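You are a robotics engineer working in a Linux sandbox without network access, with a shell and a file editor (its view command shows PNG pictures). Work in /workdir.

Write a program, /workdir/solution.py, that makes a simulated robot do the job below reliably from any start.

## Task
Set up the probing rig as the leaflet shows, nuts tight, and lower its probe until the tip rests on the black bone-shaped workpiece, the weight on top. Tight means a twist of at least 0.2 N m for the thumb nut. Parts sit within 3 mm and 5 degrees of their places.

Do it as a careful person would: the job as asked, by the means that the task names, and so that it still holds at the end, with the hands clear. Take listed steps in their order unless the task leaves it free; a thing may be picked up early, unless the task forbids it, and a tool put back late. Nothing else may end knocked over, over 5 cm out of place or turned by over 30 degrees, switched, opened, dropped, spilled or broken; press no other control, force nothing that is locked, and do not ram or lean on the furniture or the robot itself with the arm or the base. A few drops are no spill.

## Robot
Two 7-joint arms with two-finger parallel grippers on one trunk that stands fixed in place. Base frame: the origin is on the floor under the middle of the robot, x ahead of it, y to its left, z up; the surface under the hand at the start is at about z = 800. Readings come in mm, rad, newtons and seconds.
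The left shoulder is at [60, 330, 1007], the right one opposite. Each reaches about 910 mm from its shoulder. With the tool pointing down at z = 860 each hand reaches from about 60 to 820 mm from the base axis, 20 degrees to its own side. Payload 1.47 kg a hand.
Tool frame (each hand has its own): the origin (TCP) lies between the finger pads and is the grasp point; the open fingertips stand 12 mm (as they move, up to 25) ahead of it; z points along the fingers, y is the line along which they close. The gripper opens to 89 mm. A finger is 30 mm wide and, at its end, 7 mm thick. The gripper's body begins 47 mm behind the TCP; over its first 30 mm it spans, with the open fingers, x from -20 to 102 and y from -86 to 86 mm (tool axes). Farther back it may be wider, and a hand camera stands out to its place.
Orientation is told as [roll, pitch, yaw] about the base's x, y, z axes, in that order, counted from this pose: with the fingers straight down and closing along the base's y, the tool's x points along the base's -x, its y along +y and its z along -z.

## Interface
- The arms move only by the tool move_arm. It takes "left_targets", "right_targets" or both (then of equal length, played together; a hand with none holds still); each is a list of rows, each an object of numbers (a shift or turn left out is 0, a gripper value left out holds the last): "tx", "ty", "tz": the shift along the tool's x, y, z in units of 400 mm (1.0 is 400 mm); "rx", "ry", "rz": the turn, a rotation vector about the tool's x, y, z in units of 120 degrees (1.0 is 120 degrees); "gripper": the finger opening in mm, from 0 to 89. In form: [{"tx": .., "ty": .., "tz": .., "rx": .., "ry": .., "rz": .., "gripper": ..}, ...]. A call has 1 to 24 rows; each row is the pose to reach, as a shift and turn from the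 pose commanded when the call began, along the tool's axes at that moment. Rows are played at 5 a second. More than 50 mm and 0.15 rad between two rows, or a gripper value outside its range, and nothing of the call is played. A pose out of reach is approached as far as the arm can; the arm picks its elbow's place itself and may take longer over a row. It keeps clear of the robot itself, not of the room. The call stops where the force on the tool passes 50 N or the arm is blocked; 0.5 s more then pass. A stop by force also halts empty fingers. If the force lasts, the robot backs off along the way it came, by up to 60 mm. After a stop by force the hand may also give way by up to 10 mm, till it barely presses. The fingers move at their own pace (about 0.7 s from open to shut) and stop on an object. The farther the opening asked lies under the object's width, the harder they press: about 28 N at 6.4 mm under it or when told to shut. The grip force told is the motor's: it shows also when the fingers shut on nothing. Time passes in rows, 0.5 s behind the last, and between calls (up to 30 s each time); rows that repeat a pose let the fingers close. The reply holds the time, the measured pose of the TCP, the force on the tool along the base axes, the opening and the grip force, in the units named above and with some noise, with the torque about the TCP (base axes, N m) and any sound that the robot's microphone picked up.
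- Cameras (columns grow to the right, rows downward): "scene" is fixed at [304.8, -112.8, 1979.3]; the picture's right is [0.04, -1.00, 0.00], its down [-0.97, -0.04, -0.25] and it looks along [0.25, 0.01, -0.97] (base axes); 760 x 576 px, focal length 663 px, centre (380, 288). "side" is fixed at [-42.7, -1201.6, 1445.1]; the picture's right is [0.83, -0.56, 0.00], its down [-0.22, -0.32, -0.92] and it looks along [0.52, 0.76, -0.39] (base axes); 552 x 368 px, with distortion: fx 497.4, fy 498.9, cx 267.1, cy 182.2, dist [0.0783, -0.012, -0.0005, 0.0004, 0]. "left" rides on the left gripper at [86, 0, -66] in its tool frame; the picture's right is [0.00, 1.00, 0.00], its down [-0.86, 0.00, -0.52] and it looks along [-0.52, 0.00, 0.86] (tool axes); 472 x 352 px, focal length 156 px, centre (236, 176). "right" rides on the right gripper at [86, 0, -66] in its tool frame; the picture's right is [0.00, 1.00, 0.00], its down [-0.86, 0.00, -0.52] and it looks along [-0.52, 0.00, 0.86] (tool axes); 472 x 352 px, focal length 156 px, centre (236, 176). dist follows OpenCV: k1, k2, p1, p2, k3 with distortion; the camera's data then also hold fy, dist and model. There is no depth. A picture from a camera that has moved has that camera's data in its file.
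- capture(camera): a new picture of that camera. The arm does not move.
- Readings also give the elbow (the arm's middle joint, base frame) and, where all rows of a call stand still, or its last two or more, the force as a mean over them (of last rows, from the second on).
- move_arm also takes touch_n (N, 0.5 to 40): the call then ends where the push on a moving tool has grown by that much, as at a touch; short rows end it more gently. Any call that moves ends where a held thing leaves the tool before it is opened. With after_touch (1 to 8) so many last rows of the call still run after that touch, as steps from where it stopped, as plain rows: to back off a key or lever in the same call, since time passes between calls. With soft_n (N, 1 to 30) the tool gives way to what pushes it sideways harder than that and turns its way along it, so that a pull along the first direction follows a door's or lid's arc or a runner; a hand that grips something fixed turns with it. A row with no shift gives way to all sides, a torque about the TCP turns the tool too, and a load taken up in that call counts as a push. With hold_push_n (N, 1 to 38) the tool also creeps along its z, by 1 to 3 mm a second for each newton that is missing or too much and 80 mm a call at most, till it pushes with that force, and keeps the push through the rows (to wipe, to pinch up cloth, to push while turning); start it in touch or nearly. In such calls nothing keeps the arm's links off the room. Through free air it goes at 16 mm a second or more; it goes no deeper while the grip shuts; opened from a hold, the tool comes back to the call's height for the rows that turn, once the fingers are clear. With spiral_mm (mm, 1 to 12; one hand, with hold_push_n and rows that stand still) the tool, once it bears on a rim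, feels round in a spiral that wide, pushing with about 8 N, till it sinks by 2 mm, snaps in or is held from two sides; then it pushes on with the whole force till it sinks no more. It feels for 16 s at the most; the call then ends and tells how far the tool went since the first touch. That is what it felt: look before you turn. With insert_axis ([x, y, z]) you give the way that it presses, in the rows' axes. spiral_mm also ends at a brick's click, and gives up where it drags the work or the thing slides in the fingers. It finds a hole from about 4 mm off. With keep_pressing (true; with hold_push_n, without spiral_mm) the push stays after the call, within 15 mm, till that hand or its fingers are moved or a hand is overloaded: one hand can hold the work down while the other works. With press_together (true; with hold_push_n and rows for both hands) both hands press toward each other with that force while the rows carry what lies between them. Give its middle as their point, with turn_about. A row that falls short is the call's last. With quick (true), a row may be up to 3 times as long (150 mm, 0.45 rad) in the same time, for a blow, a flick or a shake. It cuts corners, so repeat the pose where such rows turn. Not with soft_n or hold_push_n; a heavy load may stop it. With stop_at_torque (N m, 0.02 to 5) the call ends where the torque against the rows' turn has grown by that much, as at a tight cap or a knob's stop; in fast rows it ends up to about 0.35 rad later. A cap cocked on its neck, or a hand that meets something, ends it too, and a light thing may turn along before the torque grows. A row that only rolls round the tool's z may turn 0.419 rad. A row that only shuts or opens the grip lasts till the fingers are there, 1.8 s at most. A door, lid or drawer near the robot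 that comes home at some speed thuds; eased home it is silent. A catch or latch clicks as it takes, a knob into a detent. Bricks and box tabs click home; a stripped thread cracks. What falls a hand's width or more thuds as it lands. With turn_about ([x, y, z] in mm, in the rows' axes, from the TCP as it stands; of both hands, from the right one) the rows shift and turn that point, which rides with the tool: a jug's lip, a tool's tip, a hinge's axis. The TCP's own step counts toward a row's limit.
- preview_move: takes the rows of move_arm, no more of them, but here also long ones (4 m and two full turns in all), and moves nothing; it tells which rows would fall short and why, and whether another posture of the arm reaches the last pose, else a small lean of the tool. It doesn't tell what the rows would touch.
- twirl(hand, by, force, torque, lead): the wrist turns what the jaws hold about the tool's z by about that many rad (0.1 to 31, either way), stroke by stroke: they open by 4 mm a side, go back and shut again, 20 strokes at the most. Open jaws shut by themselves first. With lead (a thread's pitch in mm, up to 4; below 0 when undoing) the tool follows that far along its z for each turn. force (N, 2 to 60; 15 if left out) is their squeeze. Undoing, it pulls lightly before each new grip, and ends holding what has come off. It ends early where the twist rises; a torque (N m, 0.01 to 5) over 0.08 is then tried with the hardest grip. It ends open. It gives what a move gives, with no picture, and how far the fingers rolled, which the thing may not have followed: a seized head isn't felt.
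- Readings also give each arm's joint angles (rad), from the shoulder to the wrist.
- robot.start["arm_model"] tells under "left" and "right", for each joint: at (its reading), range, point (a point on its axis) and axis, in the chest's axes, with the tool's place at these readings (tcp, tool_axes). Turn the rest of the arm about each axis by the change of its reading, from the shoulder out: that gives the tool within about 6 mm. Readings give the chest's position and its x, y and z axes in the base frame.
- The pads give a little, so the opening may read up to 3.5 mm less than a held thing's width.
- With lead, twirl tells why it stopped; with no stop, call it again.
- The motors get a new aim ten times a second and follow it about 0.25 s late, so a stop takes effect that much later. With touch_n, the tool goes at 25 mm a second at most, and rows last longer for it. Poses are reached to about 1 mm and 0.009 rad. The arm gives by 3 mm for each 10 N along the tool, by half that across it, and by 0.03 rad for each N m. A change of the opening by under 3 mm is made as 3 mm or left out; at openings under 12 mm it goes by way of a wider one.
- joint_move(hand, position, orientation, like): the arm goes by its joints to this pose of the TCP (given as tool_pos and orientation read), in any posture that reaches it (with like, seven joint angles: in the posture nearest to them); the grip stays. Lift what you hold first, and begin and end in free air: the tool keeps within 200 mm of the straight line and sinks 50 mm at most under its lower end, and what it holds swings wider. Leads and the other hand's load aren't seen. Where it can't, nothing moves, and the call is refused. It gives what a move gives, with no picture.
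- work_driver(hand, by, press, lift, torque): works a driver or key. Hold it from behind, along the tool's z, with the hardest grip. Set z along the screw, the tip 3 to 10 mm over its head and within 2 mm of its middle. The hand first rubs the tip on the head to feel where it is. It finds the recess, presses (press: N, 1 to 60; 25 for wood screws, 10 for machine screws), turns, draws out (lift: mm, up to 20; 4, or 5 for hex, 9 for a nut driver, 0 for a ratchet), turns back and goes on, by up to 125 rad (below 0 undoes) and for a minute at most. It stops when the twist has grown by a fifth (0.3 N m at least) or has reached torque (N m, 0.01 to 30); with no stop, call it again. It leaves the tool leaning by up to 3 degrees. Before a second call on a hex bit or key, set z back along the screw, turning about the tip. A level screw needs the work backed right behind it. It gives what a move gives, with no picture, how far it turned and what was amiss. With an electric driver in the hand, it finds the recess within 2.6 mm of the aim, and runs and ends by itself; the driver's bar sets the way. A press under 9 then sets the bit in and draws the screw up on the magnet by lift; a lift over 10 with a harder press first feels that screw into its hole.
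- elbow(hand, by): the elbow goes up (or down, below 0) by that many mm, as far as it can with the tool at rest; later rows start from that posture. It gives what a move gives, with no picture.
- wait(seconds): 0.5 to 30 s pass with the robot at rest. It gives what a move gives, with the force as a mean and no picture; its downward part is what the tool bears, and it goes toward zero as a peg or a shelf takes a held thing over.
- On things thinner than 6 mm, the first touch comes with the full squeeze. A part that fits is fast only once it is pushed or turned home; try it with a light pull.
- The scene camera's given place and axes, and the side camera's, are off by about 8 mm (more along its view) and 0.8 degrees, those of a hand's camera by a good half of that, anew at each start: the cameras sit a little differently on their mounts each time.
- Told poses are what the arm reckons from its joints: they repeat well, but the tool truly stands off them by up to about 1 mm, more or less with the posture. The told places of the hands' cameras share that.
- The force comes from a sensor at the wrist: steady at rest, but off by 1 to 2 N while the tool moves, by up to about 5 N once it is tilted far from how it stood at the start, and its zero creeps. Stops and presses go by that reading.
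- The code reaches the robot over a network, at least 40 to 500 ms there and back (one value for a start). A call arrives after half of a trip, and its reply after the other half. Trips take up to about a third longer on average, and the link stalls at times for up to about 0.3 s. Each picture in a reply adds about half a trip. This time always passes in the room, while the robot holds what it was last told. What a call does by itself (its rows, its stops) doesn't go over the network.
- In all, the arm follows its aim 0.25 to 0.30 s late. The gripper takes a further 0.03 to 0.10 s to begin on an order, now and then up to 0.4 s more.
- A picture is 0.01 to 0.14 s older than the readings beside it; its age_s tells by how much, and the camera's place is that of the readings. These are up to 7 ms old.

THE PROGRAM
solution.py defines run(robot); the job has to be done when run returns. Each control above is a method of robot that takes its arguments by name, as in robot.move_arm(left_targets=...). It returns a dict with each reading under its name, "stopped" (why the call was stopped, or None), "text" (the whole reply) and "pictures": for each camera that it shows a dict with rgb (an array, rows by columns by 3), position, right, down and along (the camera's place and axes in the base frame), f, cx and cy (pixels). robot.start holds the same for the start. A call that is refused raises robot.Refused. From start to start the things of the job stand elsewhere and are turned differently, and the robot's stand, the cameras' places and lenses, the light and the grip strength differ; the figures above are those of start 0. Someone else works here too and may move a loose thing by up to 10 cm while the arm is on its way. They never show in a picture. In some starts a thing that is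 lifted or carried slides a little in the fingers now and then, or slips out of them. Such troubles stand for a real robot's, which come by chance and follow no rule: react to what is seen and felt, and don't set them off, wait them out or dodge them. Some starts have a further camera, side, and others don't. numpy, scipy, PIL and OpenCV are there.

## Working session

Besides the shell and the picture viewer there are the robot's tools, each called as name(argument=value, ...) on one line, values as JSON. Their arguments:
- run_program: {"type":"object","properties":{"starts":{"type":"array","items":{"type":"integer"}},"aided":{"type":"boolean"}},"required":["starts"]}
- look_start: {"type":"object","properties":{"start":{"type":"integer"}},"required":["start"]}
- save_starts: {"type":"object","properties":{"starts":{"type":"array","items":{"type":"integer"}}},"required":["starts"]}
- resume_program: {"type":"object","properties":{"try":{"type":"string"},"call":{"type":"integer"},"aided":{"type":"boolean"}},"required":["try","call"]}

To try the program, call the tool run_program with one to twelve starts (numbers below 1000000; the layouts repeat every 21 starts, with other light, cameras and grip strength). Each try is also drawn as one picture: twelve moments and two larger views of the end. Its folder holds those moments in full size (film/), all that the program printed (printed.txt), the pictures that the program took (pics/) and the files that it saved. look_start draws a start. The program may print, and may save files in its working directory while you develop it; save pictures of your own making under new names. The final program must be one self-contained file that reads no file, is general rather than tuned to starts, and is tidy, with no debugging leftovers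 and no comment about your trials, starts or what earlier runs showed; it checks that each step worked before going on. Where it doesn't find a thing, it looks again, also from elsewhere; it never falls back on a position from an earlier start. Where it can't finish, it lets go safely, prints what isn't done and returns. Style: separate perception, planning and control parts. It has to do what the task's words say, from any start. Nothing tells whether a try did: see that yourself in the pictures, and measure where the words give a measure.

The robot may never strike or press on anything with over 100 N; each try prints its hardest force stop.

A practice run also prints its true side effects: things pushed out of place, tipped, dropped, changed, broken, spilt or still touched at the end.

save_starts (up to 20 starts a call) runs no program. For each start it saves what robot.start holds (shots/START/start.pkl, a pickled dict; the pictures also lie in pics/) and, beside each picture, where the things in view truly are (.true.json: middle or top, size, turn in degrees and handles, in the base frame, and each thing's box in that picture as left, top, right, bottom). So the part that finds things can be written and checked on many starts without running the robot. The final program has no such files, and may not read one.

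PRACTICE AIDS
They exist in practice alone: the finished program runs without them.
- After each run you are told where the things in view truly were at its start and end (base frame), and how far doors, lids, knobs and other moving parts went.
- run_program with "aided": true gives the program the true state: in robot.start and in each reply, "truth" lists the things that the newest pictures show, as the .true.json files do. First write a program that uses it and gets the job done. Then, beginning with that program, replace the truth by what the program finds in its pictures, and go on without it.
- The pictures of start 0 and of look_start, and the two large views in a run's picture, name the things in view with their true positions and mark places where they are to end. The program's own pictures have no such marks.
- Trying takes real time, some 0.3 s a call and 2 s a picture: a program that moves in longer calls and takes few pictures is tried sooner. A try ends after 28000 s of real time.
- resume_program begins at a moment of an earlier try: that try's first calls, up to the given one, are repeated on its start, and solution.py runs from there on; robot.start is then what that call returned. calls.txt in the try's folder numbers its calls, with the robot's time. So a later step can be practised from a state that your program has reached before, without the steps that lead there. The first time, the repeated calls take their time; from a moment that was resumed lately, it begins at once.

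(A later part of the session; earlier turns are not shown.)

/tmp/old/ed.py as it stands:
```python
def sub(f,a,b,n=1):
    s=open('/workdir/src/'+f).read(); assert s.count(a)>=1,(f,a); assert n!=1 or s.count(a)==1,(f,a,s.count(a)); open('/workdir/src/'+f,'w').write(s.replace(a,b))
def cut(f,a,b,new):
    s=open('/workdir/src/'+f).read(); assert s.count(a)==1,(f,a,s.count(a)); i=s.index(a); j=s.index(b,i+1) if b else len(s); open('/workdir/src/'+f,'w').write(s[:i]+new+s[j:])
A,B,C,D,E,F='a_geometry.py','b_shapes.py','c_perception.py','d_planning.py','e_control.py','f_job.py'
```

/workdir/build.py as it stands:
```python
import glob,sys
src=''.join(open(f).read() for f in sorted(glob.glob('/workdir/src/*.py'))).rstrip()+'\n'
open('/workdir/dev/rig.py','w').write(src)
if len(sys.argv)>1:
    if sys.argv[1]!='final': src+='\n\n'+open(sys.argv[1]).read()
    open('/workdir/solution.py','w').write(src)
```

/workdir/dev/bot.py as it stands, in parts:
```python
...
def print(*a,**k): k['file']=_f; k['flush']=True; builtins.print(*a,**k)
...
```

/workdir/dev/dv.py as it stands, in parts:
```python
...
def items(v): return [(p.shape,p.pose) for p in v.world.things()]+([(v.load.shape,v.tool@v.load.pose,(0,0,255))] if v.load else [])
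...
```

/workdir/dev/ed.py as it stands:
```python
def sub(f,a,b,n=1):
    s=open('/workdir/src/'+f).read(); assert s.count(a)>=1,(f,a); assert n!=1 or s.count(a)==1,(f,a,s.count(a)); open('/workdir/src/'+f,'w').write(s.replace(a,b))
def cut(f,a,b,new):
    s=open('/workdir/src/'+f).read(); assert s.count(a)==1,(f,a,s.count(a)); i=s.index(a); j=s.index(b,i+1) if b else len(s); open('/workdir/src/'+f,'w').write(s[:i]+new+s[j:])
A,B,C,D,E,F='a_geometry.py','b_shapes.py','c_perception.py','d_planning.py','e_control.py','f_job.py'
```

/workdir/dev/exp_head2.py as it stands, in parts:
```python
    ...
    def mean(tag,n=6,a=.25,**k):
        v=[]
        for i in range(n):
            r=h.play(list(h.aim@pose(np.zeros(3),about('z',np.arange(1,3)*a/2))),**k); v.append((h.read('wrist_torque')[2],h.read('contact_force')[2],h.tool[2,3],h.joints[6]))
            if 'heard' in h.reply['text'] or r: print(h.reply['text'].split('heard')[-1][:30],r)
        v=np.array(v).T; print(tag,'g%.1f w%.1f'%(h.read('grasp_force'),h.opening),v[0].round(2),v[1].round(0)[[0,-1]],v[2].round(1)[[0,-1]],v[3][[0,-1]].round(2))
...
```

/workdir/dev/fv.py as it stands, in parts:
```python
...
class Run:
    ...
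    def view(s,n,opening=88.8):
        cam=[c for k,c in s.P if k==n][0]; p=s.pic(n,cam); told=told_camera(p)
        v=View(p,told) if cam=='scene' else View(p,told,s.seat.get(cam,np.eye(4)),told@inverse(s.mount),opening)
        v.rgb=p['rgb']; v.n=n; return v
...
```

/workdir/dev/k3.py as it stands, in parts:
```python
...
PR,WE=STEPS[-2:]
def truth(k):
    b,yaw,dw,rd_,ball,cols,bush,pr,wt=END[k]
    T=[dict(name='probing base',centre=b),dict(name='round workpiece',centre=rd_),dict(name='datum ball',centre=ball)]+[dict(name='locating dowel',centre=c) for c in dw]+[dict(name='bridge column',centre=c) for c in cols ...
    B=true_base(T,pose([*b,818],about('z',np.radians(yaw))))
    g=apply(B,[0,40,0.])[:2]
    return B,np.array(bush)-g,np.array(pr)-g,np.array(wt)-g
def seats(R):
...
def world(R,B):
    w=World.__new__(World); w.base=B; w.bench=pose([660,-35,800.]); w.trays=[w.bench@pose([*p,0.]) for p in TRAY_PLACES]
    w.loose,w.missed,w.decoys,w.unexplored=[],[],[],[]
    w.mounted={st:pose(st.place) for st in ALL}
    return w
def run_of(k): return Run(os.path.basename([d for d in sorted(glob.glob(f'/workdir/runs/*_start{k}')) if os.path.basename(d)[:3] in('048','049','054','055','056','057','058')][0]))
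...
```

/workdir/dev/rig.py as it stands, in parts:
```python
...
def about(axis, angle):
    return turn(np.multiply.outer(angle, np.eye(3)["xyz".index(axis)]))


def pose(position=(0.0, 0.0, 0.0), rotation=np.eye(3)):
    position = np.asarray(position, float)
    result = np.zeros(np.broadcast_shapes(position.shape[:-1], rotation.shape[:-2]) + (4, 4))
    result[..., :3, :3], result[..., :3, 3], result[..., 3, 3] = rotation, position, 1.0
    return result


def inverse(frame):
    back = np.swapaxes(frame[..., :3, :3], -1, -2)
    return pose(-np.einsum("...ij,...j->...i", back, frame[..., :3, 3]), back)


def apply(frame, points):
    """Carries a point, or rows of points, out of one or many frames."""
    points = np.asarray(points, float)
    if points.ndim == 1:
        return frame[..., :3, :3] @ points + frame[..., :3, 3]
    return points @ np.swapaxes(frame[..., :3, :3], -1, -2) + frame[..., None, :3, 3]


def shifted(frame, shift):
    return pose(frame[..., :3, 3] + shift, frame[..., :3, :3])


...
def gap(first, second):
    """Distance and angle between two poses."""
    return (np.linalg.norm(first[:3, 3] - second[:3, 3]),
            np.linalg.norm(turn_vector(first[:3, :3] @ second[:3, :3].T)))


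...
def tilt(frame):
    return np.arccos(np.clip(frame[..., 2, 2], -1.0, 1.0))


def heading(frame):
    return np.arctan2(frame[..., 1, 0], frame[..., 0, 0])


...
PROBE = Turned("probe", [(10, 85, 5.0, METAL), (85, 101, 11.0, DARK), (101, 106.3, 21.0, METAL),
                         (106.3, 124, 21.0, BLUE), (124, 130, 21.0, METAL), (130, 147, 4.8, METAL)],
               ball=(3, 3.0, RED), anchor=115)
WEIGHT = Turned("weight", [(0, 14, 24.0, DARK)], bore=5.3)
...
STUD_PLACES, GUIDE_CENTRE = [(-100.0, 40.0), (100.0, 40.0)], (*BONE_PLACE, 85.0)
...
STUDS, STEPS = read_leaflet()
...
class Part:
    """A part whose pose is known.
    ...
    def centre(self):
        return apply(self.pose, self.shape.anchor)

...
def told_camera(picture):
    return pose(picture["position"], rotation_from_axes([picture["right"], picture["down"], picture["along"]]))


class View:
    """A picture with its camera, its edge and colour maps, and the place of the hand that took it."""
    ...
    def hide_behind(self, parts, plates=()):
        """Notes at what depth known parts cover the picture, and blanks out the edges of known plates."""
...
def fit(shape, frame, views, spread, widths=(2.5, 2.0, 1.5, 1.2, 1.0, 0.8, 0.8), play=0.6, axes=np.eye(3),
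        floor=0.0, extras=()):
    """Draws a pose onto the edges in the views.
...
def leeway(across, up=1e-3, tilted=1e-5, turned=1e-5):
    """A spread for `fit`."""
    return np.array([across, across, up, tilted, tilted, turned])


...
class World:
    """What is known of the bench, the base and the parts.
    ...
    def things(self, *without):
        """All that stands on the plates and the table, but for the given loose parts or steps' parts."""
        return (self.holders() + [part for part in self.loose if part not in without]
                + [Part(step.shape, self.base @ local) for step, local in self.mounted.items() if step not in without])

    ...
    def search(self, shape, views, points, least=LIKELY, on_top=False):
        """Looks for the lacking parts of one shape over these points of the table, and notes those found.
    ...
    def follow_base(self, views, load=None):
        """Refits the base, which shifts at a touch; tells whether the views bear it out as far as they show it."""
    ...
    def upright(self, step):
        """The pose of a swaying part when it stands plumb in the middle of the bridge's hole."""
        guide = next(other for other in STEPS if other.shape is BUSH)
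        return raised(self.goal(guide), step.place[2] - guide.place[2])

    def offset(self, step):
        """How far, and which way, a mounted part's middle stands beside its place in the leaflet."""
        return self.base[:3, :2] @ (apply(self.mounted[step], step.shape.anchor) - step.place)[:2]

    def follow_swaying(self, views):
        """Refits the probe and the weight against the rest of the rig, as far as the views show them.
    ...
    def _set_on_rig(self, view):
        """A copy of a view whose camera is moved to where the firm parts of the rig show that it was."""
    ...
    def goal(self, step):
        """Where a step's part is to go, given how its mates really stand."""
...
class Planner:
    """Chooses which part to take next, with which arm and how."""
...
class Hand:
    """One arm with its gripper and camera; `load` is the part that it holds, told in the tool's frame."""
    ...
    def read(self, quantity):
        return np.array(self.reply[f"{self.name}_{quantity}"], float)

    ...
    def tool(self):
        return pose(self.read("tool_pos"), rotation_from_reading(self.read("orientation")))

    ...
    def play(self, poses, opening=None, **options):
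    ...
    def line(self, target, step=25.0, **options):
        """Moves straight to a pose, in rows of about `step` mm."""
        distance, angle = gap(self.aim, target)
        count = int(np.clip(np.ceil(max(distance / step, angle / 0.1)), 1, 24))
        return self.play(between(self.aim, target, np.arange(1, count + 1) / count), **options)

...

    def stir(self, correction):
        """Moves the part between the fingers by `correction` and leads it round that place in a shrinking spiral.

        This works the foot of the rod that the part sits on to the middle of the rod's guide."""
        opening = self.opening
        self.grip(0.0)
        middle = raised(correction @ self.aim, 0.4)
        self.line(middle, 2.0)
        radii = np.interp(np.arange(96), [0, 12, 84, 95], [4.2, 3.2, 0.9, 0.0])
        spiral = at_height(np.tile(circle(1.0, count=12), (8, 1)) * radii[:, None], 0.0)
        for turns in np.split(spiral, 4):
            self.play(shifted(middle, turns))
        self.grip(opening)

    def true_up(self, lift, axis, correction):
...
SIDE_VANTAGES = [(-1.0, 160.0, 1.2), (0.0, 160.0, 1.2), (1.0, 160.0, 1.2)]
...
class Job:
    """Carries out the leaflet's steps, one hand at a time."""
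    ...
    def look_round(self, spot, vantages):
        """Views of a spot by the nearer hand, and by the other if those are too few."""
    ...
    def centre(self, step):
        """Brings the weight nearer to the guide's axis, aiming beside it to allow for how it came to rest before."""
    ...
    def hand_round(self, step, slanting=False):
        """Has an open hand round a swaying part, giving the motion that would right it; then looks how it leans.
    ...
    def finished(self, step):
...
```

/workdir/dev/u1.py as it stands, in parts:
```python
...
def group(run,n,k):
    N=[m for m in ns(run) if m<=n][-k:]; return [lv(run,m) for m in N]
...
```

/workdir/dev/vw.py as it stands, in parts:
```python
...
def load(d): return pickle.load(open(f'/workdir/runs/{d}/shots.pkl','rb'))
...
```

```bash
cd /workdir/dev; (timeout 560 python3 k3.py 211 212 213 214 215 216 217 218 219 220 230 232 233 235 236 238 > o1.txt 2>&1 & timeout 560 python3 k3.py 221 222 223 224 225 226 227 228 229 231 251 239 240 241 272 > o2.txt 2>&1; wait); cat o1.txt o2.txt
```

```text
211 truth bush [-0.1 -0. ] probe [-0.1 -1. ] weight [ 0.9 -2. ] stirs 4
    1070 3 lll [ 2.1 -1.8] 2.8 tilt 2.2
    1107 3 lll [-2.9  0. ] 2.9 tilt 1.1
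    1144 3 lll [-2.4  3.4] 4.2 tilt 2.1
    1178 11 lllllllrrrr [ 0.4 -1.4] 1.5 tilt 1.1
212 truth bush [-1.   0.1] probe [-1.  -0.9] weight [ 0.  -1.9] stirs 6
    1014 3 rrr [0.2 3.3] 3.3 tilt 0.8
    1051 3 rrr [-3.3 -0.3] 3.3 tilt 1.8
    1087 3 rrr [0.9 2.4] 2.6 tilt 1.0
    1124 3 rrr [2.8 1.7] 3.3 tilt 1.8
    1161 3 rrr [-6.9 -4.4] 8.2 tilt 5.5
    1197 11 rrrrrrrllll [-0.4 -2.6] 2.7 tilt 1.8
213 truth bush [-0.3 -0.4] probe [-0.3 -0.4] weight [ 0.7 -1.4] stirs 3
    893 3 lll [-2.4  2.7] 3.6 tilt 1.8
    926 3 lll [ 2.4 -1. ] 2.6 tilt 1.4
    959 11 lllllllrrrr [ 0.6 -1.4] 1.5 tilt 0.9
214 truth bush [0.3 0.4] probe [ 0.3 -0.6] weight [ 1.3 -1.6] stirs 13
    933 3 lll [-0.8  2.1] 2.2 tilt 0.7
    966 3 lll [2.  2.2] 3.0 tilt 1.3
    998 3 lll [-2.9  0. ] 2.9 tilt 1.4
    1031 3 lll [ 3.1 -1.1] 3.3 tilt 1.9
    1064 3 lll [-2.4  1.1] 2.6 tilt 1.1
    1098 3 lll [ 2.3 -1.9] 3.0 tilt 1.7
    1129 3 lll [-0.6  2.4] 2.5 tilt 1.0
    1163 3 lll [-1.9 -1.3] 2.3 tilt 1.1
    1196 3 lll [ 2.1 -1.6] 2.7 tilt 1.6
    1228 11 lllllllrrrr [-0.3  2.1] 2.2 tilt 0.7
    1300 3 lll [ 2.9 -0.4] 2.9 tilt 1.6
    1333 3 lll [-3. -1.] 3.2 tilt 1.6
    1365 11 lllllllrrrr [ 0.3 -1.8] 1.8 tilt 1.1
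215 truth bush [-0.2  0.4] probe [-0.2  0.4] weight [-0.2  0.4] stirs 1
    980 11 lllllllrrrr [-0.7  0.1] 0.7 tilt 0.2
216 truth bush [ 0.  -0.2] probe [ 1.  -0.2] weight [ 2.  -1.2] stirs 12
    1083 3 rrr [2.6 3.5] 4.3 tilt 1.9
    1120 3 rrr [-2.4 -2.7] 3.7 tilt 3.0
    1156 3 rrr [1.9 2.6] 3.2 tilt 1.4
    1192 3 rrr [-3.8 -0.5] 3.8 tilt 2.7
    1227 3 rrr [3.2 0.4] 3.3 tilt 1.9
    1264 3 rrr [-1.4 -1.6] 2.1 tilt 1.8
    1298 3 rrr [2.2 3.7] 4.3 tilt 1.7
    1335 3 rrr [-3.9 -0.9] 4.0 tilt 2.9
    1372 3 rrr [3.1 2.2] 3.8 tilt 1.9
    1408 3 rrr [-3.1 -0.7] 3.1 tilt 1.6
    1443 11 rrrrrrrllll [-1.5 -1.7] 2.3 tilt 1.4
    1519 11 rrrrrrrllll [ 2.3 -0.6] 2.3 tilt 1.4
217 truth bush [0.2 0.1] probe [0.2 0.1] weight [ 1.2 -1.9] stirs 8
    987 3 lll [ 2.3 -0.2] 2.3 tilt 1.6
    1020 3 lll [-1.3  2.7] 3.0 tilt 1.0
    1054 3 lll [-3.1 -0.6] 3.2 tilt 1.4
    1088 3 lll [ 0.5 -2.7] 2.8 tilt 1.8
    1122 3 lll [-5.   0.7] 5.1 tilt 2.6
    1155 3 lll [ 2.2 -1.1] 2.4 tilt 1.7
    1189 11 lllllllrrrr [-2.4 -1.2] 2.7 tilt 1.0
    1271 11 lllllllrrrr [ 1.  -1.7] 2.0 tilt 1.4
218 truth bush [-0.3  1. ] probe [0.7 1. ] weight [0.7 1. ] stirs 5
    919 3 rrr [ 0.  -3.2] 3.2 tilt 1.6
    953 3 rrr [-2.5  2.5] 3.5 tilt 1.8
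    987 3 rrr [ 3.  -2.1] 3.6 tilt 2.0
    1021 3 rrr [-1.6  2.3] 2.8 tilt 1.4
    1055 11 rrrrrrrllll [0.2 0.3] 0.4 tilt 0.1
219 truth bush [-0.3 -0.3] probe [-0.3 -0.3] weight [-0.3 -1.3] stirs 7
    1029 3 lll [-0.8 -2.9] 3.0 tilt 1.9
    1063 3 lll [0.2 2.3] 2.3 tilt 0.9
    1098 11 lllllllrrrr [1.  1.9] 2.1 tilt 1.1
    1180 3 lll [ 0.2 -2.8] 2.9 tilt 1.9
    1214 3 lll [-2.1  1.4] 2.6 tilt 0.8
    1249 3 lll [-2.2 -1.7] 2.8 tilt 1.5
    1283 11 lllllllrrrr [-1.  -1.2] 1.6 tilt 0.9
220 truth bush [-0.   0.3] probe [-0.   0.3] weight [-1.  -0.7] stirs 3
    965 3 rrr [3.5 0.6] 3.6 tilt 2.0
    999 11 rrrrrrrllll [-2.2 -1.1] 2.4 tilt 1.1
    1079 11 rrrrrrrllll [-1.  -1.4] 1.7 tilt 0.6
230 truth bush [-0.2  0. ] probe [0.8 0. ] weight [ 1.8 -1. ] stirs 2
    1389 3 lll [-2.4 -3.3] 4.0 tilt 2.4
    1423 11 lllllllrrrr [ 1.  -1.5] 1.8 tilt 0.6
232 truth bush [-0.  -0.1] probe [-0.  -0.1] weight [-0.  -2.1] stirs 7
    1037 3 lll [-3.4 -1.7] 3.8 tilt 2.6
    1074 3 lll [ 1.9 -2.2] 2.9 tilt 2.0
    1111 3 lll [-2.7  1.3] 3.0 tilt 1.5
    1148 3 lll [ 2.9 -1.5] 3.2 tilt 2.1
    1184 3 lll [-1.4 -1.5] 2.0 tilt 1.1
    1221 3 lll [-2.8 -1.3] 3.1 tilt 1.6
    1258 11 lllllllrrrr [-0.5 -1.7] 1.7 tilt 1.0
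233 truth bush [-0.9  0.1] probe [-0.9  0.1] weight [-1.9 -0.9] stirs 13
    935 3 rrr [-0.8  2.6] 2.7 tilt 0.8
    971 3 rrr [-1.8 -2.3] 3.0 tilt 2.0
    1007 3 rrr [ 1.1 -2.4] 2.7 tilt 1.7
    1044 3 rrr [3.  0.9] 3.2 tilt 1.7
    1080 3 rrr [-2.6  0. ] 2.6 tilt 1.5
    1116 3 rrr [-2.   1.4] 2.5 tilt 1.0
    1153 3 rrr [0.1 3.4] 3.4 tilt 1.4
    1190 3 rrr [-0.9 -3. ] 3.1 tilt 2.1
    1226 3 rrr [3.5 1.9] 4.0 tilt 2.2
    1263 3 rrr [-3.7 -1.2] 3.9 tilt 2.4
    1298 3 rrr [-2.  -1.8] 2.7 tilt 1.7
    1334 3 rrr [2.8 1.9] 3.4 tilt 1.7
    1371 11 rrrrrrrllll [-1.9 -0.9] 2.1 tilt 0.8
235 truth bush [-1.   1.1] probe [-1.   0.1] weight [-2.   0.1] stirs 8
    1412 3 lll [-3.5  1.6] 3.9 tilt 2.1
    1445 3 lll [ 2.2 -0.2] 2.2 tilt 1.1
    1478 3 lll [ 3.  -0.1] 3.0 tilt 1.6
    1510 3 lll [ 2.1 -1.4] 2.6 tilt 1.4
    1544 3 lll [2.  0.9] 2.2 tilt 0.9
    1576 3 lll [1.8 1.7] 2.5 tilt 1.0
    1609 3 lll [-3.2  0.1] 3.2 tilt 1.7
    1641 11 lllllllrrrr [-2.1 -0.2] 2.1 tilt 1.0
236 truth bush [-0.3  0.2] probe [-1.3  1.2] weight [-1.3  1.2] stirs 4
    1031 3 lll [-6.5 -7.9] 10.2 tilt 6.4
    1185 3 lll [-1.9 -2.7] 3.3 tilt 2.0
    1222 3 lll [2.6 0.5] 2.6 tilt 1.9
    1259 11 lllllllrrrr [-1.8  1. ] 2.1 tilt 0.6
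238 truth bush [-0.   0.5] probe [1.  0.5] weight [ 2.  -0.5] stirs 8
    997 3 lll [-2.2  1.4] 2.6 tilt 1.5
    1030 3 lll [-2.  -3.5] 4.1 tilt 2.1
    1064 3 lll [-1.3  2.6] 2.9 tilt 1.8
    1098 3 lll [ 2.8 -2.4] 3.7 tilt 1.8
    1132 3 lll [-2.2  2.1] 3.0 tilt 1.8
    1165 3 lll [-1.4  1.4] 2.0 tilt 1.3
    1199 3 lll [-0.2  1.8] 1.8 tilt 1.1
    1233 11 lllllllrrrr [ 1.4 -1.2] 1.9 tilt 1.0
221 truth bush [-0.4 -0.1] probe [ 0.6 -0.1] weight [ 1.6 -0.1] stirs 0
222 truth bush [0.3 0.9] probe [1.3 0.9] weight [2.3 0.9] stirs 8
    864 3 rrr [4.6 3.2] 5.6 tilt 3.5
    898 3 rrr [-2.7 -1.1] 2.9 tilt 1.5
    932 3 rrr [-2.6  1. ] 2.8 tilt 1.2
    965 3 rrr [ 2.4 -0.8] 2.6 tilt 1.5
    999 3 rrr [-1.7 -2.2] 2.8 tilt 1.2
    1031 3 rrr [2.1 1.5] 2.6 tilt 1.4
    1065 3 rrr [-1.8  0.8] 1.9 tilt 0.7
    1098 11 rrrrrrrllll [ 2.5 -0. ] 2.5 tilt 1.5
223 truth bush [0.1 0.4] probe [1.1 0.4] weight [2.1 0.4] stirs 1
    981 11 lllllllrrrr [ 1.7 -0.1] 1.7 tilt 1.2
224 truth bush [0.4 0.5] probe [ 0.4 -0.5] weight [ 1.4 -1.5] stirs 4
    1056 3 lll [ 0.8 -2.5] 2.6 tilt 1.9
    1090 3 lll [-2.5  0.8] 2.6 tilt 1.2
    1124 11 lllllllrrrr [-1.8 -0.2] 1.8 tilt 0.8
    1201 11 lllllllrrrr [ 1.3 -1.3] 1.8 tilt 1.3
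225 truth bush [ 0.8 -0. ] probe [ 0.8 -1. ] weight [ 1.8 -1. ] stirs 6
    969 3 rrr [-1.9 -1.5] 2.4 tilt 1.1
    1003 3 rrr [-2.3 -1.7] 2.8 tilt 1.2
    1036 3 rrr [2.4 0.1] 2.4 tilt 1.3
    1070 3 rrr [ 2.9 -0.9] 3.0 tilt 1.6
    1104 3 rrr [-3.1 -0.7] 3.2 tilt 1.7
    1137 11 rrrrrrrllll [ 1.3 -2. ] 2.3 tilt 1.1
226 truth bush [-0.8 -0.1] probe [-0.8 -1.1] weight [-0.8 -2.1] stirs 6
    951 3 rrr [3.3 0.1] 3.3 tilt 2.2
    987 3 rrr [-1.8 -1.3] 2.2 tilt 1.4
    1022 3 rrr [-1.5 -2.2] 2.7 tilt 1.9
    1056 3 rrr [2.3 1.5] 2.8 tilt 1.5
    1093 3 rrr [2.4 0.2] 2.4 tilt 1.7
    1130 11 rrrrrrrllll [-0.7 -1.9] 2.0 tilt 1.5
227 truth bush [-0.2  1. ] probe [0.8 1. ] weight [1.8 1. ] stirs 15
    1254 3 lll [3.5 1.3] 3.7 tilt 2.5
    1290 3 lll [-3.8 -0.2] 3.8 tilt 2.1
    1325 3 lll [ 4.5 -1.4] 4.7 tilt 3.5
    1359 3 lll [-1.   2.1] 2.4 tilt 0.5
    1395 3 lll [-1.7  3.7] 4.1 tilt 1.9
    1430 3 lll [ 1.9 -1.7] 2.5 tilt 2.3
    1466 3 lll [ 0.2 -2.3] 2.3 tilt 1.8
    1500 3 lll [2.2 0.1] 2.2 tilt 1.6
    1536 3 lll [-2.3  1.9] 3.0 tilt 1.5
    1571 3 lll [ 2.8 -1.6] 3.2 tilt 2.7
    1607 3 rrr [ 0.2 -3.2] 3.2 tilt 2.3
    1641 3 rrr [2.3 2.8] 3.6 tilt 2.0
    1676 3 lll [-3.8  1.9] 4.2 tilt 2.1
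    1711 3 lll [2.5 1. ] 2.7 tilt 1.3
    1747 11 lllllllrrrr [1.9 1. ] 2.2 tilt 1.3
228 truth bush [0.2 0.2] probe [ 0.2 -0.8] weight [ 0.2 -1.8] stirs 10
    951 3 rrr [-4.  -0.4] 4.0 tilt 2.7
    986 3 rrr [4.1 0.8] 4.2 tilt 2.5
    1022 3 rrr [-1.8 -3. ] 3.5 tilt 2.2
    1058 3 rrr [2.7 0. ] 2.7 tilt 1.9
    1094 11 rrrrrrrllll [-1.9 -2.2] 2.9 tilt 1.5
    1173 3 rrr [2.5 1.8] 3.1 tilt 1.4
    1209 3 rrr [-2.8 -3.4] 4.4 tilt 2.9
    1244 3 rrr [3.9 0.6] 3.9 tilt 2.4
    1280 3 rrr [-1.  -2.4] 2.6 tilt 1.5
    1316 11 rrrrrrrllll [-0.3 -2.2] 2.2 tilt 1.4
229 truth bush [0.3 0.7] probe [ 1.3 -0.3] weight [ 2.3 -0.3] stirs 2
    911 3 lll [1.9 3.2] 3.7 tilt 2.0
    945 11 lllllllrrrr [ 1.9 -0.3] 2.0 tilt 1.3
231 truth bush [0.2 0.1] probe [ 0.2 -0.9] weight [ 1.2 -0.9] stirs 6
    885 3 rrr [0.8 2.3] 2.5 tilt 1.5
    919 11 rrrrrrrllll [ 1. -2.] 2.2 tilt 1.3
    1001 3 rrr [-2.3 -0.6] 2.4 tilt 0.6
    1035 3 rrr [-2.4 -2.3] 3.3 tilt 1.3
    1069 11 rrrrrrrllll [ 2.3 -0.3] 2.3 tilt 1.8
    1150 11 rrrrrrrllll [ 0.5 -1.1] 1.2 tilt 0.8
251 truth bush [0.  0.5] probe [1.  0.5] weight [1.  0.5] stirs 9
    1379 3 lll [-1.3 -2.7] 3.0 tilt 1.8
    1412 3 lll [-2.  -1.4] 2.4 tilt 1.3
    1446 3 lll [-1.4 -1.8] 2.3 tilt 1.2
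    1479 3 lll [-1.8 -2. ] 2.7 tilt 1.4
    1513 3 lll [ 2.3 -1. ] 2.5 tilt 1.5
    1547 3 lll [-3.5 -1.2] 3.6 tilt 2.2
    1581 3 lll [ 2.2 -1.2] 2.5 tilt 1.4
    1615 3 lll [-2.1 -2.1] 2.9 tilt 1.8
    1649 11 lllllllrrrr [ 1.2 -0.1] 1.2 tilt 0.9
239 truth bush [-0.4  1.2] probe [-0.4  1.2] weight [-1.4  1.2] stirs 13
    1026 3 rrr [ 0.4 -2.8] 2.9 tilt 1.7
    1059 11 rrrrrrrllll [-1.9 -1.4] 2.3 tilt 1.0
    1133 11 rrrrrrrllll [-2.4 -0.4] 2.4 tilt 0.9
    1206 3 rrr [-2.4  0.6] 2.4 tilt 1.2
    1240 3 rrr [-1.9 -1.5] 2.4 tilt 1.2
    1274 3 rrr [-0.1 -2.6] 2.6 tilt 1.5
    1307 3 rrr [-3.4  1.4] 3.7 tilt 2.0
    1341 3 rrr [ 2.9 -2.7] 3.9 tilt 2.5
    1374 3 rrr [-2.1  1.6] 2.7 tilt 1.3
    1408 3 rrr [-2.3  2.9] 3.7 tilt 1.9
    1442 3 rrr [ 0.9 -3. ] 3.2 tilt 1.9
    1475 3 rrr [-0.6 -2.8] 2.9 tilt 1.6
    1509 11 rrrrrrrllll [-1.8  0.7] 1.9 tilt 0.7
240 truth bush [-0.6  0.9] probe [-0.6  0.9] weight [-0.6  0.9] stirs 6
    1154 3 lll [ 1.8 -3.8] 4.2 tilt 2.6
    1190 3 lll [0.4 2.6] 2.6 tilt 1.2
    1224 3 lll [-1.3  2.1] 2.5 tilt 1.1
    1259 3 lll [1.5 2.3] 2.7 tilt 1.1
    1293 3 lll [-0.7  2.4] 2.5 tilt 1.3
    1328 11 lllllllrrrr [-0.7  0.1] 0.7 tilt 0.5
241 truth bush [-0.   0.1] probe [-0.   0.1] weight [-0.   0.1] stirs 2
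    928 11 rrrrrrrllll [-1.6 -2.1] 2.6 tilt 1.6
    1006 11 rrrrrrrllll [0.1 0.9] 0.9 tilt 0.3
272 truth bush [-0.7  0.4] probe [ 0.3 -0.6] weight [ 0.3 -0.6] stirs 14
    1670 3 lll [ 1.2 -3.6] 3.8 tilt 2.1
    1707 3 rrr [-1.7  1.9] 2.5 tilt 0.7
    1742 3 lll [ 3.1 -2.7] 4.1 tilt 2.4
    1776 3 lll [-3.7  3.1] 4.9 tilt 2.8
    1810 3 lll [ 4.2 -0.1] 4.2 tilt 3.0
    1846 3 lll [-3.2  1.6] 3.5 tilt 1.8
    1879 3 lll [ 1.  -2.4] 2.6 tilt 1.3
    1911 3 lll [-1.5  2.1] 2.6 tilt 1.1
    1945 3 lll [ 3.4 -2.7] 4.3 tilt 2.3
    1978 3 lll [-2.6  2.5] 3.7 tilt 1.8
    2014 3 lll [-0.3 -4. ] 4.0 tilt 2.4
    2046 3 lll [-1.4  3.1] 3.4 tilt 1.8
    2080 3 lll [ 4.5 -0.9] 4.6 tilt 2.6
    2118 11 rrrrrrrllll [ 0.9 -1.4] 1.7 tilt 1.3
```

```bash
cd /workdir; grep -n "resume" -B3 -A25 dev/epi.py | head -120; cat dev/j7.py | head -40; grep -n "def righting" -A16 src/d_planning.py; grep -n "def on_the_spot" -A22 src/d_planning.py
```

```text
10-    G=globals(); G['_log']=log; G['_D']=D
11-    cfg=json.load(open('/workdir/cfg.json')) if os.path.exists('/workdir/cfg.json') else {}
12-    state=None
13:    if robot.start['t']>1 and cfg.get('resume'):
14:        state=min((pickle.load(open(f'/workdir/runs/{p}.pkl'.replace(':','/dbg/step'),'rb')) for p in cfg['resume']),key=lambda st:sum(np.linalg.norm(h[2][:3,3]-robot.start[n+'_tool_pos']) for h,n in zip(st['hands'],('left','right')))); D['n']=state['n']
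15-    start=dict(state['start']) if state else robot.start
16-    if state: start.update({k:v for k,v in robot.start.items() if k not in('pictures','arm_model')})
17-    class Rec:
18-        Refused=robot.Refused
19-        def __getattr__(s,name):
20-            def f(**k):
21-                D['n']+=1
22-                if D['n']-D.get('n0',D['n'])>cfg.get('most',650): log('SETBACK dev limit'); raise SystemExit
23-                try: r=getattr(robot,name)(**k)
24-                except robot.Refused as e: log('NOTE REFUSED',name,str(e)[:20]); raise
25-                if name=='capture':
26-                    D['pic']+=1; D['truth']=r.get('truth'); D['rgb']=r['pictures'][k['camera']]
27-                else: D['t']=r['t']
28-                return r
29-            return f
30-    Rec.start=start
31-    _call=Hand.call
32-    def call(self,control,aim,**k):
33-        try: st=_call(self,control,aim,**k)
34-        except Setback: log(self.name[0],control[:5],'slip at',self.tool[:3,3].round(1),f'w{self.opening:.1f}'); raise
35-        T=self.tool; r=self.reply
36-        o={a:(np.round(b,2) if a!='hand' else b) for a,b in k.items() if 'targets' not in a and a not in('position','orientation','like','hand','seconds')}
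37-        rows=k.get(self.name+'_targets')
38-        if 'like' in k and np.abs(self.joints-k['like']).max()>0.15: log('NOTE posture',(self.joints-k['like']).round(2))
39-        log(self.name[0],control[:5],len(rows) if rows else '',*[f'{a}={b}' for a,b in o.items()],'at',T[:3,3].round(1),'err',(T[:3,3]-aim[:3,3]).round(1),(turn_vector(T[:3,:3]@aim[:3,:3].T)*1000).round(0),'F',self.read('contact_force').round(1),f'w{self.opening:.1f}',f"Tz{self.read('wrist_torque')[2]:.2f} j{self.joints[6]:.1f}" if 'stop_at_torque' in k or 'hold_push_n' in k else '',('STOP '+str(st).split('hand):')[-1].split(';')[0].replace('the force on the tool changed by as much as was asked','touch')) if st else '',('\n      '+' | '.join(l for l in r['text'].split('\n') if not l.startswith(('t:','left_','right_','chest')))[:900]+f" torque {self.read('wrist_torque')}") if control=='twirl' or 'spiral_mm' in k or 'sound' in r['text'] or 'heard' in r['text'] else '')
from j6 import *
w=mk(); V=R.views(637,649,12.); w.mask(V); ground=w.ground(); spot=np.array([753.6,-377.7,815]); pts=spot+lattice(*[spaced(-150,150,4.0)]*2,[0.0]); pts=pts[apart(pts,spot)<=150]
places=np.c_[pts[:,:2],ground.height(pts,4.5)]; c=apply(true,BRIDGE.anchor); shape=BRIDGE
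L=likely_places(shape,V,places,6.); print(len(places),len(L),apart(L,c).min())
rot=attitudes(shape)[0]
poses=resting_poses(shape,L,rot); poses=poses[ground.headroom(apply(poses,shape.core[::3]),0.0)>-7.0]
s=score(shape,poses,V,wide=True); print('true wide',score(shape,true[None],V,wide=True),'narrow',score(shape,true[None],V))
k=best_apart(shape,poses,s,14,9.0); print(np.c_[apply(poses[k],shape.anchor),np.degrees(heading(poses[k])),s[k]])
p,sc=climb(shape,poses[k],V,np.array([2.0]*3+[min(0.15,4.0/shape.size)]*3)); print(np.c_[apply(p,shape.anchor),np.degrees(heading(p)),sc])
569:def righting(shape, leaning, upright, closing):
570-    """The motion that takes a leaning part upright once pads have squared it along their `closing` direction."""
571-    head, axis = apply(leaning, shape.anchor), leaning[:3, 2]
572-    shift = (apply(upright, shape.anchor) - head) * [1.0, 1.0, 0.0]
573-    shift, axis = (vector - (vector @ closing) * closing for vector in (shift, axis))
574-    return twisted(np.eye(4), np.r_[shift, turn_vector(swing(unit(axis), UP))], head)
575-
576-
577-class Planner:
578-    """Chooses which part to take next, with which arm and how."""
579-
580-    def __init__(self, world, arms):
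581-        self.world, self.arms, self.shunned, self.snags = world, arms, [], []
582-
583-    def next_move(self, step):
584-        """The part to move next for a step, a move for it if it can be grasped, and whether that move mounts it."""
585-        world = self.world
650:    def on_the_spot(self, step, slanting=False):
651-        """A move that tells how to hold a step's part in its place, or `slanting` as it now leans there.
652-
653-        A nut has to be held along its axis."""
654-        frame = self.world.base @ self.world.mounted[step] if slanting else self.world.goal(step)
655-        gap, skews = (RELEASE_GAP, NUT_SKEWS) if step.thread else (SWAYING_GAP, SQUARE)
656-        barred = np.where(grasps_of(step.shape).axial | (not step.thread), 0.0, np.inf)
657-        seat = Station(step.shape, frame, self.arms, self.world.terrain(step), 0.0, gap, skews, barred, self.shunned)
658-        if (move := plan_move(seat, seat)) is None:
659-            raise Setback(f"there is no way to take the {step.shape.name} in its place")
660-        return move
661-
662-    def clearing(self, part):
663-        """A move that sets a part aside, or None."""
664-        terrain = self.world.terrain(part)
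665-        rests = self._rests(part, terrain)
666-        for source, lying in itertools.product(self._sources(part, terrain), (False, True)):
667-            if moves := [move for rest in rests(lying) if (move := plan_move(source, rest))]:
668-                return min(moves, key=lambda move: move.cost)
669-        return None
670-
671-    def drawing_near(self, allowance):
672-        """How to drag the base by a stud that is too far off for its nut to be turned, or None.
```

```bash
cd /workdir && head -30 runs/052_start230/calls.txt | tail -5; tail -60 runs/052_start230/solution.py; sed -n 800,850p runs/054_start234/calls.txt | awk '{printf "%s:%s ",$1,$4}'
```

```text
26 37.9 s joint_move
27 40.5 s joint_move
28 41.5 s joint_move
29 42.7 s wait
30 42.9 s capture
def run(robot):
    print(robot.start["text"])
    for c in ("right", "scene", "side"):
        robot.capture(camera=c)
800:move_arm 801:joint_move 802:joint_move 803:wait 804:capture 805:move_arm 806:move_arm 807:move_arm 808:move_arm 809:move_arm 810:move_arm 811:move_arm 812:move_arm 813:move_arm 814:move_arm 815:move_arm 816:joint_move 817:joint_move 818:joint_move 819:joint_move 820:wait 821:capture 822:joint_move 823:wait 824:capture 825:joint_move 826:joint_move 827:joint_move 828:joint_move 829:wait 830:capture 831:move_arm 832:joint_move 833:joint_move 834:joint_move 835:wait 836:capture 837:move_arm 838:move_arm 839:move_arm 840:move_arm 841:move_arm 842:move_arm 843:move_arm 844:move_arm 845:move_arm 846:move_arm 847:move_arm 848:joint_move 849:joint_move 850:joint_move 
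```

save_starts(starts=[234,237,272,216])

```text
shots/234: start.pkl, pics/000_scene.true.json, pics/000_right.true.json, pics/000_left.true.json, pics/000_side.true.json
shots/237: start.pkl, pics/000_scene.true.json, pics/000_right.true.json, pics/000_left.true.json, pics/000_side.true.json
shots/272: start.pkl, pics/000_scene.true.json, pics/000_right.true.json, pics/000_left.true.json, pics/000_side.true.json
shots/216: start.pkl, pics/000_scene.true.json, pics/000_right.true.json, pics/000_left.true.json, pics/000_side.true.json
```

```bash
cd /workdir && PYTHONPATH=dev python3 - <<'X'
from ed import *
print(E,F)
sub(E,'''    def stir(self, correction):
        """Moves the part between the fingers by `correction` and leads it round that place in a shrinking spiral.

        This works the foot of the rod that the part sits on to the middle of the rod's guide."""''','''    def stir(self, correction, aside):
        """Moves the part between the fingers by `correction`, leads it round in a shrinking spiral and then `aside`.

        The spiral works the foot of the rod that the part sits on into line with the rod's guide."""''')
sub(E,'''            self.play(shifted(middle, turns))
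        self.grip(opening)''','''            self.play(shifted(middle, turns))
        self.line(shifted(middle, aside), 0.5)
        self.grip(opening)''')
X
cat > dev/k5.py <<'X'
def run(robot):
    import pickle,json,sys,os
    np.set_printoptions(precision=1,suppress=True,linewidth=200)
    cfg=json.load(open('/workdir/cfg.json')); k=int(os.getcwd().split('start')[-1]); src,b=cfg['runs'][str(k)]
    start=pickle.load(open(f'/workdir/shots/{k}/start.pkl','rb')); now=robot.start; D={}
    class Rec:
        Refused=robot.Refused
        def __getattr__(s,name):
            def f(**kw):
                r=getattr(robot,name)(**kw)
                if name=='capture': D.update({t['name']:np.array(t['centre'][:2],float) for t in r.get('truth',[])})
                return r
            return f
    Rec.start=start
    job=Job(Rec()); S=pickle.load(open(f'/workdir/dev/sv/seat_{src}.pkl','rb'))
    for h in job.hands: h.reply=now; h.aim=h.tool; h.seat=S[h.name]
    job.hand=max(job.hands,key=lambda h:gap(h.tool,h.arm.rest)[0])
    p=start['pictures']['scene']; w=job.world=World(View(p,told_camera(p))); w.unexplored=[]
    B=w.base=pose([b[0],b[1],818],about('z',np.radians(b[2]))); nom=apply(B,[0,40,0.])[:2]
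    w.mounted={st:pose(st.place) for st in [*STUDS,*STEPS]}; job.tightened=[s for s in STEPS if s.thread]
    job.planner=Planner(w,[h.arm for h in job.hands]); job.base_home=B[:3,3]; PR,WE=STEPS[-2:]
    def look():
        V=job.look_round(apply(w.base,GUIDE_CENTRE),SIDE_VANTAGES); w.follow_base(V); w.follow_swaying(V)
    def tell(*a): print(*a,'est',w.offset(WE)[:2],'%.1f'%np.linalg.norm(w.offset(WE)),'tilt %.1f'%np.degrees(tilt(w.mounted[PR])),'true',D['probe weight']-nom,D['plunger probe']-nom,flush=True)
    look(); tell('start')
    if cfg.get('loop'):
        for rep in range(cfg['loop']):
            job.stirrings=0; job.allowance=np.zeros(3)
            while True:
                job.centre(WE); tell(job.stirrings,job.allowance[:2])
                if job.finished(WE) or job.stirrings>9: break
        return
    job.gauge_lean=w.follow_swaying
    for cx,cy,ax,ay in cfg['tries']:
        _grip=Hand.grip
        def grip(h,o):
            if o>50 and h.opening<52: D['at']=apply(h.tool@inverse(D['T0']),D['W0'])[:2]-nom; D['lag']=(h.tool[:3,3]-h.aim[:3,3])[:2]
            _grip(h,o)
        Hand.grip=grip
        with job.hand_round(WE) as corr:
            D['T0']=corr@job.hand.aim; D['W0']=apply(w.upright(WE),WEIGHT.anchor)
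            job.hand.stir(shifted(corr,[cx,cy,0.]),np.array([ax,ay,0.]))
        Hand.grip=_grip
        tell((cx,cy,ax,ay),'at',D['at'],'lag',D['lag'])
X
cd dev; python3 - <<'X'
from k3 import *
import json
cfg={'runs':{}}
for k in (234,237,272,216):
    R=run_of(k); B=truth(k)[0]; cfg['runs'][str(k)]=[os.path.basename(R.d),[*B[:2,3],np.degrees(heading(B))]]
    L=[l.split() for l in open(R.d+'/calls.txt')]
    s=''.join({'move_arm':'m','joint_move':'j','wait':'w','capture':'C'}.get(l[3],'?') for l in L)
    m=re.search(r'(?<=jwC)m{10,13}((?:j+wC)+)',s); print(k,cfg['runs'][str(k)],'resume at',L[m.end()-2])
cfg['tries']=[[-.7,0,2.5,0],[-.7,0,2.5,0],[.7,0,-2.5,0],[.7,0,-2.5,0],[0,-.7,0,2.5],[0,-.7,0,2.5],[0,.7,0,-2.5],[0,.7,0,-2.5]]
json.dump(cfg,open('/workdir/cfg.json','w'))
X
cd .. && python3 build.py dev/k5.py
```

```text
e_control.py f_job.py
234 ['054_start234', [np.float64(549.1952248765934), np.float64(12.789184418853203), np.float64(7.297792088073247)]] resume at ['829', '1469.3', 's', 'wait']
237 ['054_start237', [np.float64(652.0153191800218), np.float64(-30.194441037534396), np.float64(-85.75032087074597)]] resume at ['1000', '1719.3', 's', 'wait']
272 ['054_start272', [np.float64(656.8600286172104), np.float64(17.049214032329413), np.float64(-94.9533821892831)]] resume at ['1607', '3130.2', 's', 'wait']
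216 ['048_start216', [np.float64(652.1075745548379), np.float64(-29.951148651626692), np.float64(-85.43446267255874)]] resume at ['1030', '1898.4', 's', 'wait']
```

resume_program(try="054_start234", call=829, aided=true)

```text
start 234: the program ran to its end; ended at 2043 s after 280 calls; force stops 0; side effects: none; picture: runs/056_start234/film.png
truly, at the start (base frame, mm): probing base middle [549.0, 13.0, 858.0], turned 7.0 degrees; locating dowel middle [707.0, 318.0, 827.0], turned -42.0 degrees; locating dowel middle [674.0, 318.0, 827.0], turned -72.0 degrees; locating dowel middle [563.0, 365.0, 827.0], turned -73.0 degrees; locating dowel middle [645.0, 379.0, 827.0], turned 11.0 degrees; locating dowel middle [576.0, 317.0, 827.0], turned -88.0 degrees; bone-shaped workpiece middle [642.0, 465.0, 818.0], turned -168.0 degrees; bowed workpiece middle [631.0, 216.0, 819.0], turned 67.0 degrees; round workpiece middle [713.0, 368.0, 819.0], turned -92.0 degrees; datum ball middle [717.0, 193.0, 834.0], turned 51.0 degrees; bridge column middle [545.0, -219.0, 842.0], turned 25.0 degrees; bridge column middle [714.0, -131.0, 836.0], turned -25.0 degrees; probe bridge middle [685.0, -285.0, 822.0], turned -90.0 degrees; guide bush middle [625.0, -374.0, 818.0], turned -93.0 degrees; plunger probe middle [609.0, -216.0, 879.0], turned -90.0 degrees; probe weight middle [498.0, -410.0, 812.0], turned 114.0 degrees
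truly, at the end (base frame, mm): probing base middle [549.0, 13.0, 858.0], turned 7.0 degrees; locating dowel middle [587.0, -28.0, 827.0], turned -72.0 degrees; locating dowel middle [584.0, 57.0, 827.0], turned 138.0 degrees; locating dowel middle [465.0, -51.0, 827.0], turned -119.0 degrees; locating dowel middle [504.0, 47.0, 827.0], turned -21.0 degrees; locating dowel middle [524.0, -43.0, 827.0], turned -128.0 degrees; bone-shaped workpiece middle [539.0, 52.0, 831.0], turned 7.0 degrees; bowed workpiece middle [494.0, -40.0, 831.0], turned 7.0 degrees; round workpiece middle [587.0, -28.0, 831.0], turned -121.0 degrees; datum ball middle [652.0, -20.0, 835.0], turned -22.0 degrees; bridge column middle [643.0, 65.0, 854.0], turned 41.0 degrees; bridge column middle [445.0, 40.0, 854.0], turned 6.0 degrees; probe bridge middle [544.0, 52.0, 896.0], turned -173.0 degrees; guide bush middle [544.0, 52.0, 904.0], turned -106.0 degrees; plunger probe middle [545.0, 51.0, 917.0], turned 20.0 degrees; probe weight middle [546.0, 51.0, 981.0], turned 95.0 degrees
start est [ 1.9 -1.2] 2.3 tilt 1.4 true [ 1.9 -0.5] [ 0.9 -0.5]
(-0.7, 0, 2.5, 0) at [-0.  -0.1] lag [-0.3  0.1] est [-3.7 -2.4] 4.4 tilt 2.1 true [-3.1 -2.5] [-1.1 -1.5]
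(-0.7, 0, 2.5, 0) at [ 1.  -0.3] lag [-0.1 -0.1] est [ 1.6 -1.5] 2.2 tilt 1.4 true [ 1.9 -1.5] [ 0.9 -0.5]
(0.7, 0, -2.5, 0) at [-2.1 -1.4] lag [ 0.4 -0.2] est [-0.1 -4.9] 4.9 tilt 2.6 true [ 0.9 -4.5] [-0.1 -1.5]
(0.7, 0, -2.5, 0) at [-3.2  0.2] lag [0.1 0.4] est [-4.7  1.3] 4.9 tilt 2.6 true [-4.1  1.5] [-1.1  0.5]
(0, -0.7, 0, 2.5) at [-1.1  1.5] lag [0.2 0. ] est [-0.3  1.1] 1.1 tilt 0.6 true [-0.1  1.5] [-0.1  0.5]
(0, -0.7, 0, 2.5) at [-0.6 -0.2] lag [-0.1 -0.6] est [-3.9 -2.4] 4.6 tilt 2.3 true [-3.1 -1.5] [-1.1 -0.5]
(0, 0.7, 0, -2.5) at [-0.2 -3.3] lag [ 0.4 -0.1] est [ 0.5 -3. ] 3.1 tilt 1.5 true [ 0.9 -3.5] [-0.1 -1.5]
(0, 0.7, 0, -2.5) at [-1.  -1.9] lag [0.2 0.3] est [ 1.8 -2.1] 2.8 tilt 1.7 true [ 1.9 -1.5] [ 0.9 -1.5]
```

```bash
cd /workdir && cp src_old_13/* src/ && python3 build.py final && cd dev && cp o1.txt stirs1.txt && cp o2.txt stirs2.txt && python3 - <<'X'
import re,numpy as np
rows=[];cur=None
for l in open('stirs1.txt').read().split('\n')+open('stirs2.txt').read().split('\n'):
    if 'truth' in l: cur=[]; rows.append(cur)
    elif l.strip(): cur.append(np.array(re.search(r'\[(.*?)\]',l).group(1).split(),float))
X=[];Y=[];A=[]
for seq in rows:
    a=np.zeros(2)
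    for o,o2 in zip(seq,seq[1:]):
        r=np.linalg.norm(o); a=.85*a-.45*np.clip(r-2,0,2)*o/r; r2=np.linalg.norm(o2)
        if r<5 and r2<5.5: X.append(o); A.append(a.copy()); Y.append(o2)
X,Y,A=map(np.array,(X,Y,A)); R=np.linalg.norm(Y,axis=1); C=Y*(np.maximum(R-2.1,0)/R)[:,None]
print(len(X),'median r',np.median(R),'frac<2.0',(R<2).mean(),(R<2.2).mean(),(R<2.4).mean())
for k in (0,1):
    M=np.c_[X,A[:,k],np.ones(len(X))]; c=np.linalg.lstsq(M,C[:,k],rcond=None)[0]; print('axis',k,c.round(2),'rms',C[:,k].std().round(2),(C[:,k]-M@c).std().round(2))
r=np.linalg.norm(X,axis=1); cos=np.sum(X*Y,1)/r/R
for lo,hi in((0,2.4),(2.4,2.8),(2.8,3.3),(3.3,5)):
    m=(r>=lo)&(r<hi); print(lo,hi,m.sum(),'cos',cos[m].mean().round(2),'next r',np.median(R[m]).round(2),'|a|',np.linalg.norm(A[m],axis=1).mean().round(2),'good',(R[m]<2.1).mean().round(2))
X
cat > k6.py <<'X'
from k3 import *
out={}
for k in map(int,sys.argv[2:]):
    R=run_of(k); seats(R); B,bu,pr,wt=truth(k); N=[n for n,c in R.P][-11:]
    w=world(R,B); V=[R.view(n,84) for n in N]; w.follow_base(V); w.follow_swaying(V)
    V=[w._set_on_rig(v) for v in V]; top=Part(WEIGHT,pose(np.subtract(WE.place,PR.place)))
    nom=apply(w.base,WE.place); off=lambda P:(apply(P,WEIGHT.anchor)-nom)[:2]
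    for v in V: v.hide_behind(w.things(PR,WE))
    J=lambda V,play=.2:fit(PROBE,w.base@w.mounted[PR],V,leeway(1.5,.5,.02),play=play,floor=w.goal(PR)[2,3],extras=[top]).pose@top.pose
    r={'joint':off(J(V)),'joint0':off(J(V,0.)),'joint8':off(J(V[3:])),'joint3':off(J(V[:3]))}; W=J(V)
    for v in V: v.hide_behind(w.things(WE))
    r['weight']=off(fit(WEIGHT,W,V,leeway(1.5,.5,.005),play=.2).pose); r['weight_z']=off(fit(WEIGHT,W,V,leeway(1.5,.05,.002),play=.1).pose)
    r['weight_p']=off(fit(WEIGHT,W,V,leeway(.15,.1,.002),play=.2).pose)
    for v in V: v.hide_behind(w.things(PR))
    r['probe']=off(fit(PROBE,w.base@w.mounted[PR],V,leeway(1.5,.5,.02),play=.2,floor=w.goal(PR)[2,3]).pose@top.pose)
    out[k]=(wt,r,heading(B),B[:2,3])
pickle.dump(out,open(sys.argv[1],'wb'))
X
(timeout 560 python3 k6.py k6a.pkl 211 212 213 214 215 216 217 218 219 220 230 232 233 234 235 236 238 & timeout 560 python3 k6.py k6b.pkl 221 222 223 224 225 226 227 228 229 231 251 237 239 240 241 272; wait); python3 - <<'X'
import pickle,numpy as np
np.set_printoptions(precision=2,suppress=True,linewidth=200)
D={**pickle.load(open('k6a.pkl','rb')),**pickle.load(open('k6b.pkl','rb'))}
T=np.array([d[0] for d in D.values()])
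E={n:np.array([d[1][n] for d in D.values()]) for n in D[211][1]}
E['mix']=(E['joint']+E['weight'])/2
for n,e in E.items(): print(n,'bias',(e-T).mean(0),'sd',(e-T).std(0),'slope',[np.polyfit(e[:,k],T[:,k],1)[0].round(2) for k in(0,1)])
X
```

```text
171 median r 2.6907248094147422 frac<2.0 0.1286549707602339 0.1871345029239766 0.2807017543859649
axis 0 [-0.13  0.02  0.32 -0.09] rms 0.83 0.73
axis 1 [ 0.01 -0.11 -0.05 -0.04] rms 0.61 0.58
0 2.4 24 cos 0.15 next r 2.65 |a| 0.32 good 0.17
2.4 2.8 54 cos 0.0 next r 2.58 |a| 0.45 good 0.19
2.8 3.3 41 cos -0.24 next r 2.64 |a| 0.51 good 0.17
3.3 5 52 cos -0.69 next r 2.97 |a| 0.71 good 0.08
joint bias [ 0.17 -0.2 ] sd [0.39 0.49] slope [np.float64(0.96), np.float64(1.03)]
joint0 bias [ 0.08 -0.22] sd [0.42 0.5 ] slope [np.float64(0.96), np.float64(0.99)]
joint8 bias [ 0.13 -0.2 ] sd [0.39 0.49] slope [np.float64(0.96), np.float64(1.01)]
joint3 bias [ 0.26 -0.15] sd [0.41 0.57] slope [np.float64(0.96), np.float64(1.0)]
weight bias [ 0.35 -0.16] sd [0.36 0.47] slope [np.float64(0.98), np.float64(1.05)]
weight_z bias [ 0.31 -0.17] sd [0.37 0.46] slope [np.float64(0.96), np.float64(1.04)]
weight_p bias [ 0.28 -0.17] sd [0.34 0.46] slope [np.float64(0.98), np.float64(1.06)]
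probe bias [-0.06 -0.24] sd [0.45 0.53] slope [np.float64(0.93), np.float64(0.98)]
mix bias [ 0.26 -0.18] sd [0.34 0.46] slope [np.float64(0.98), np.float64(1.06)]
```

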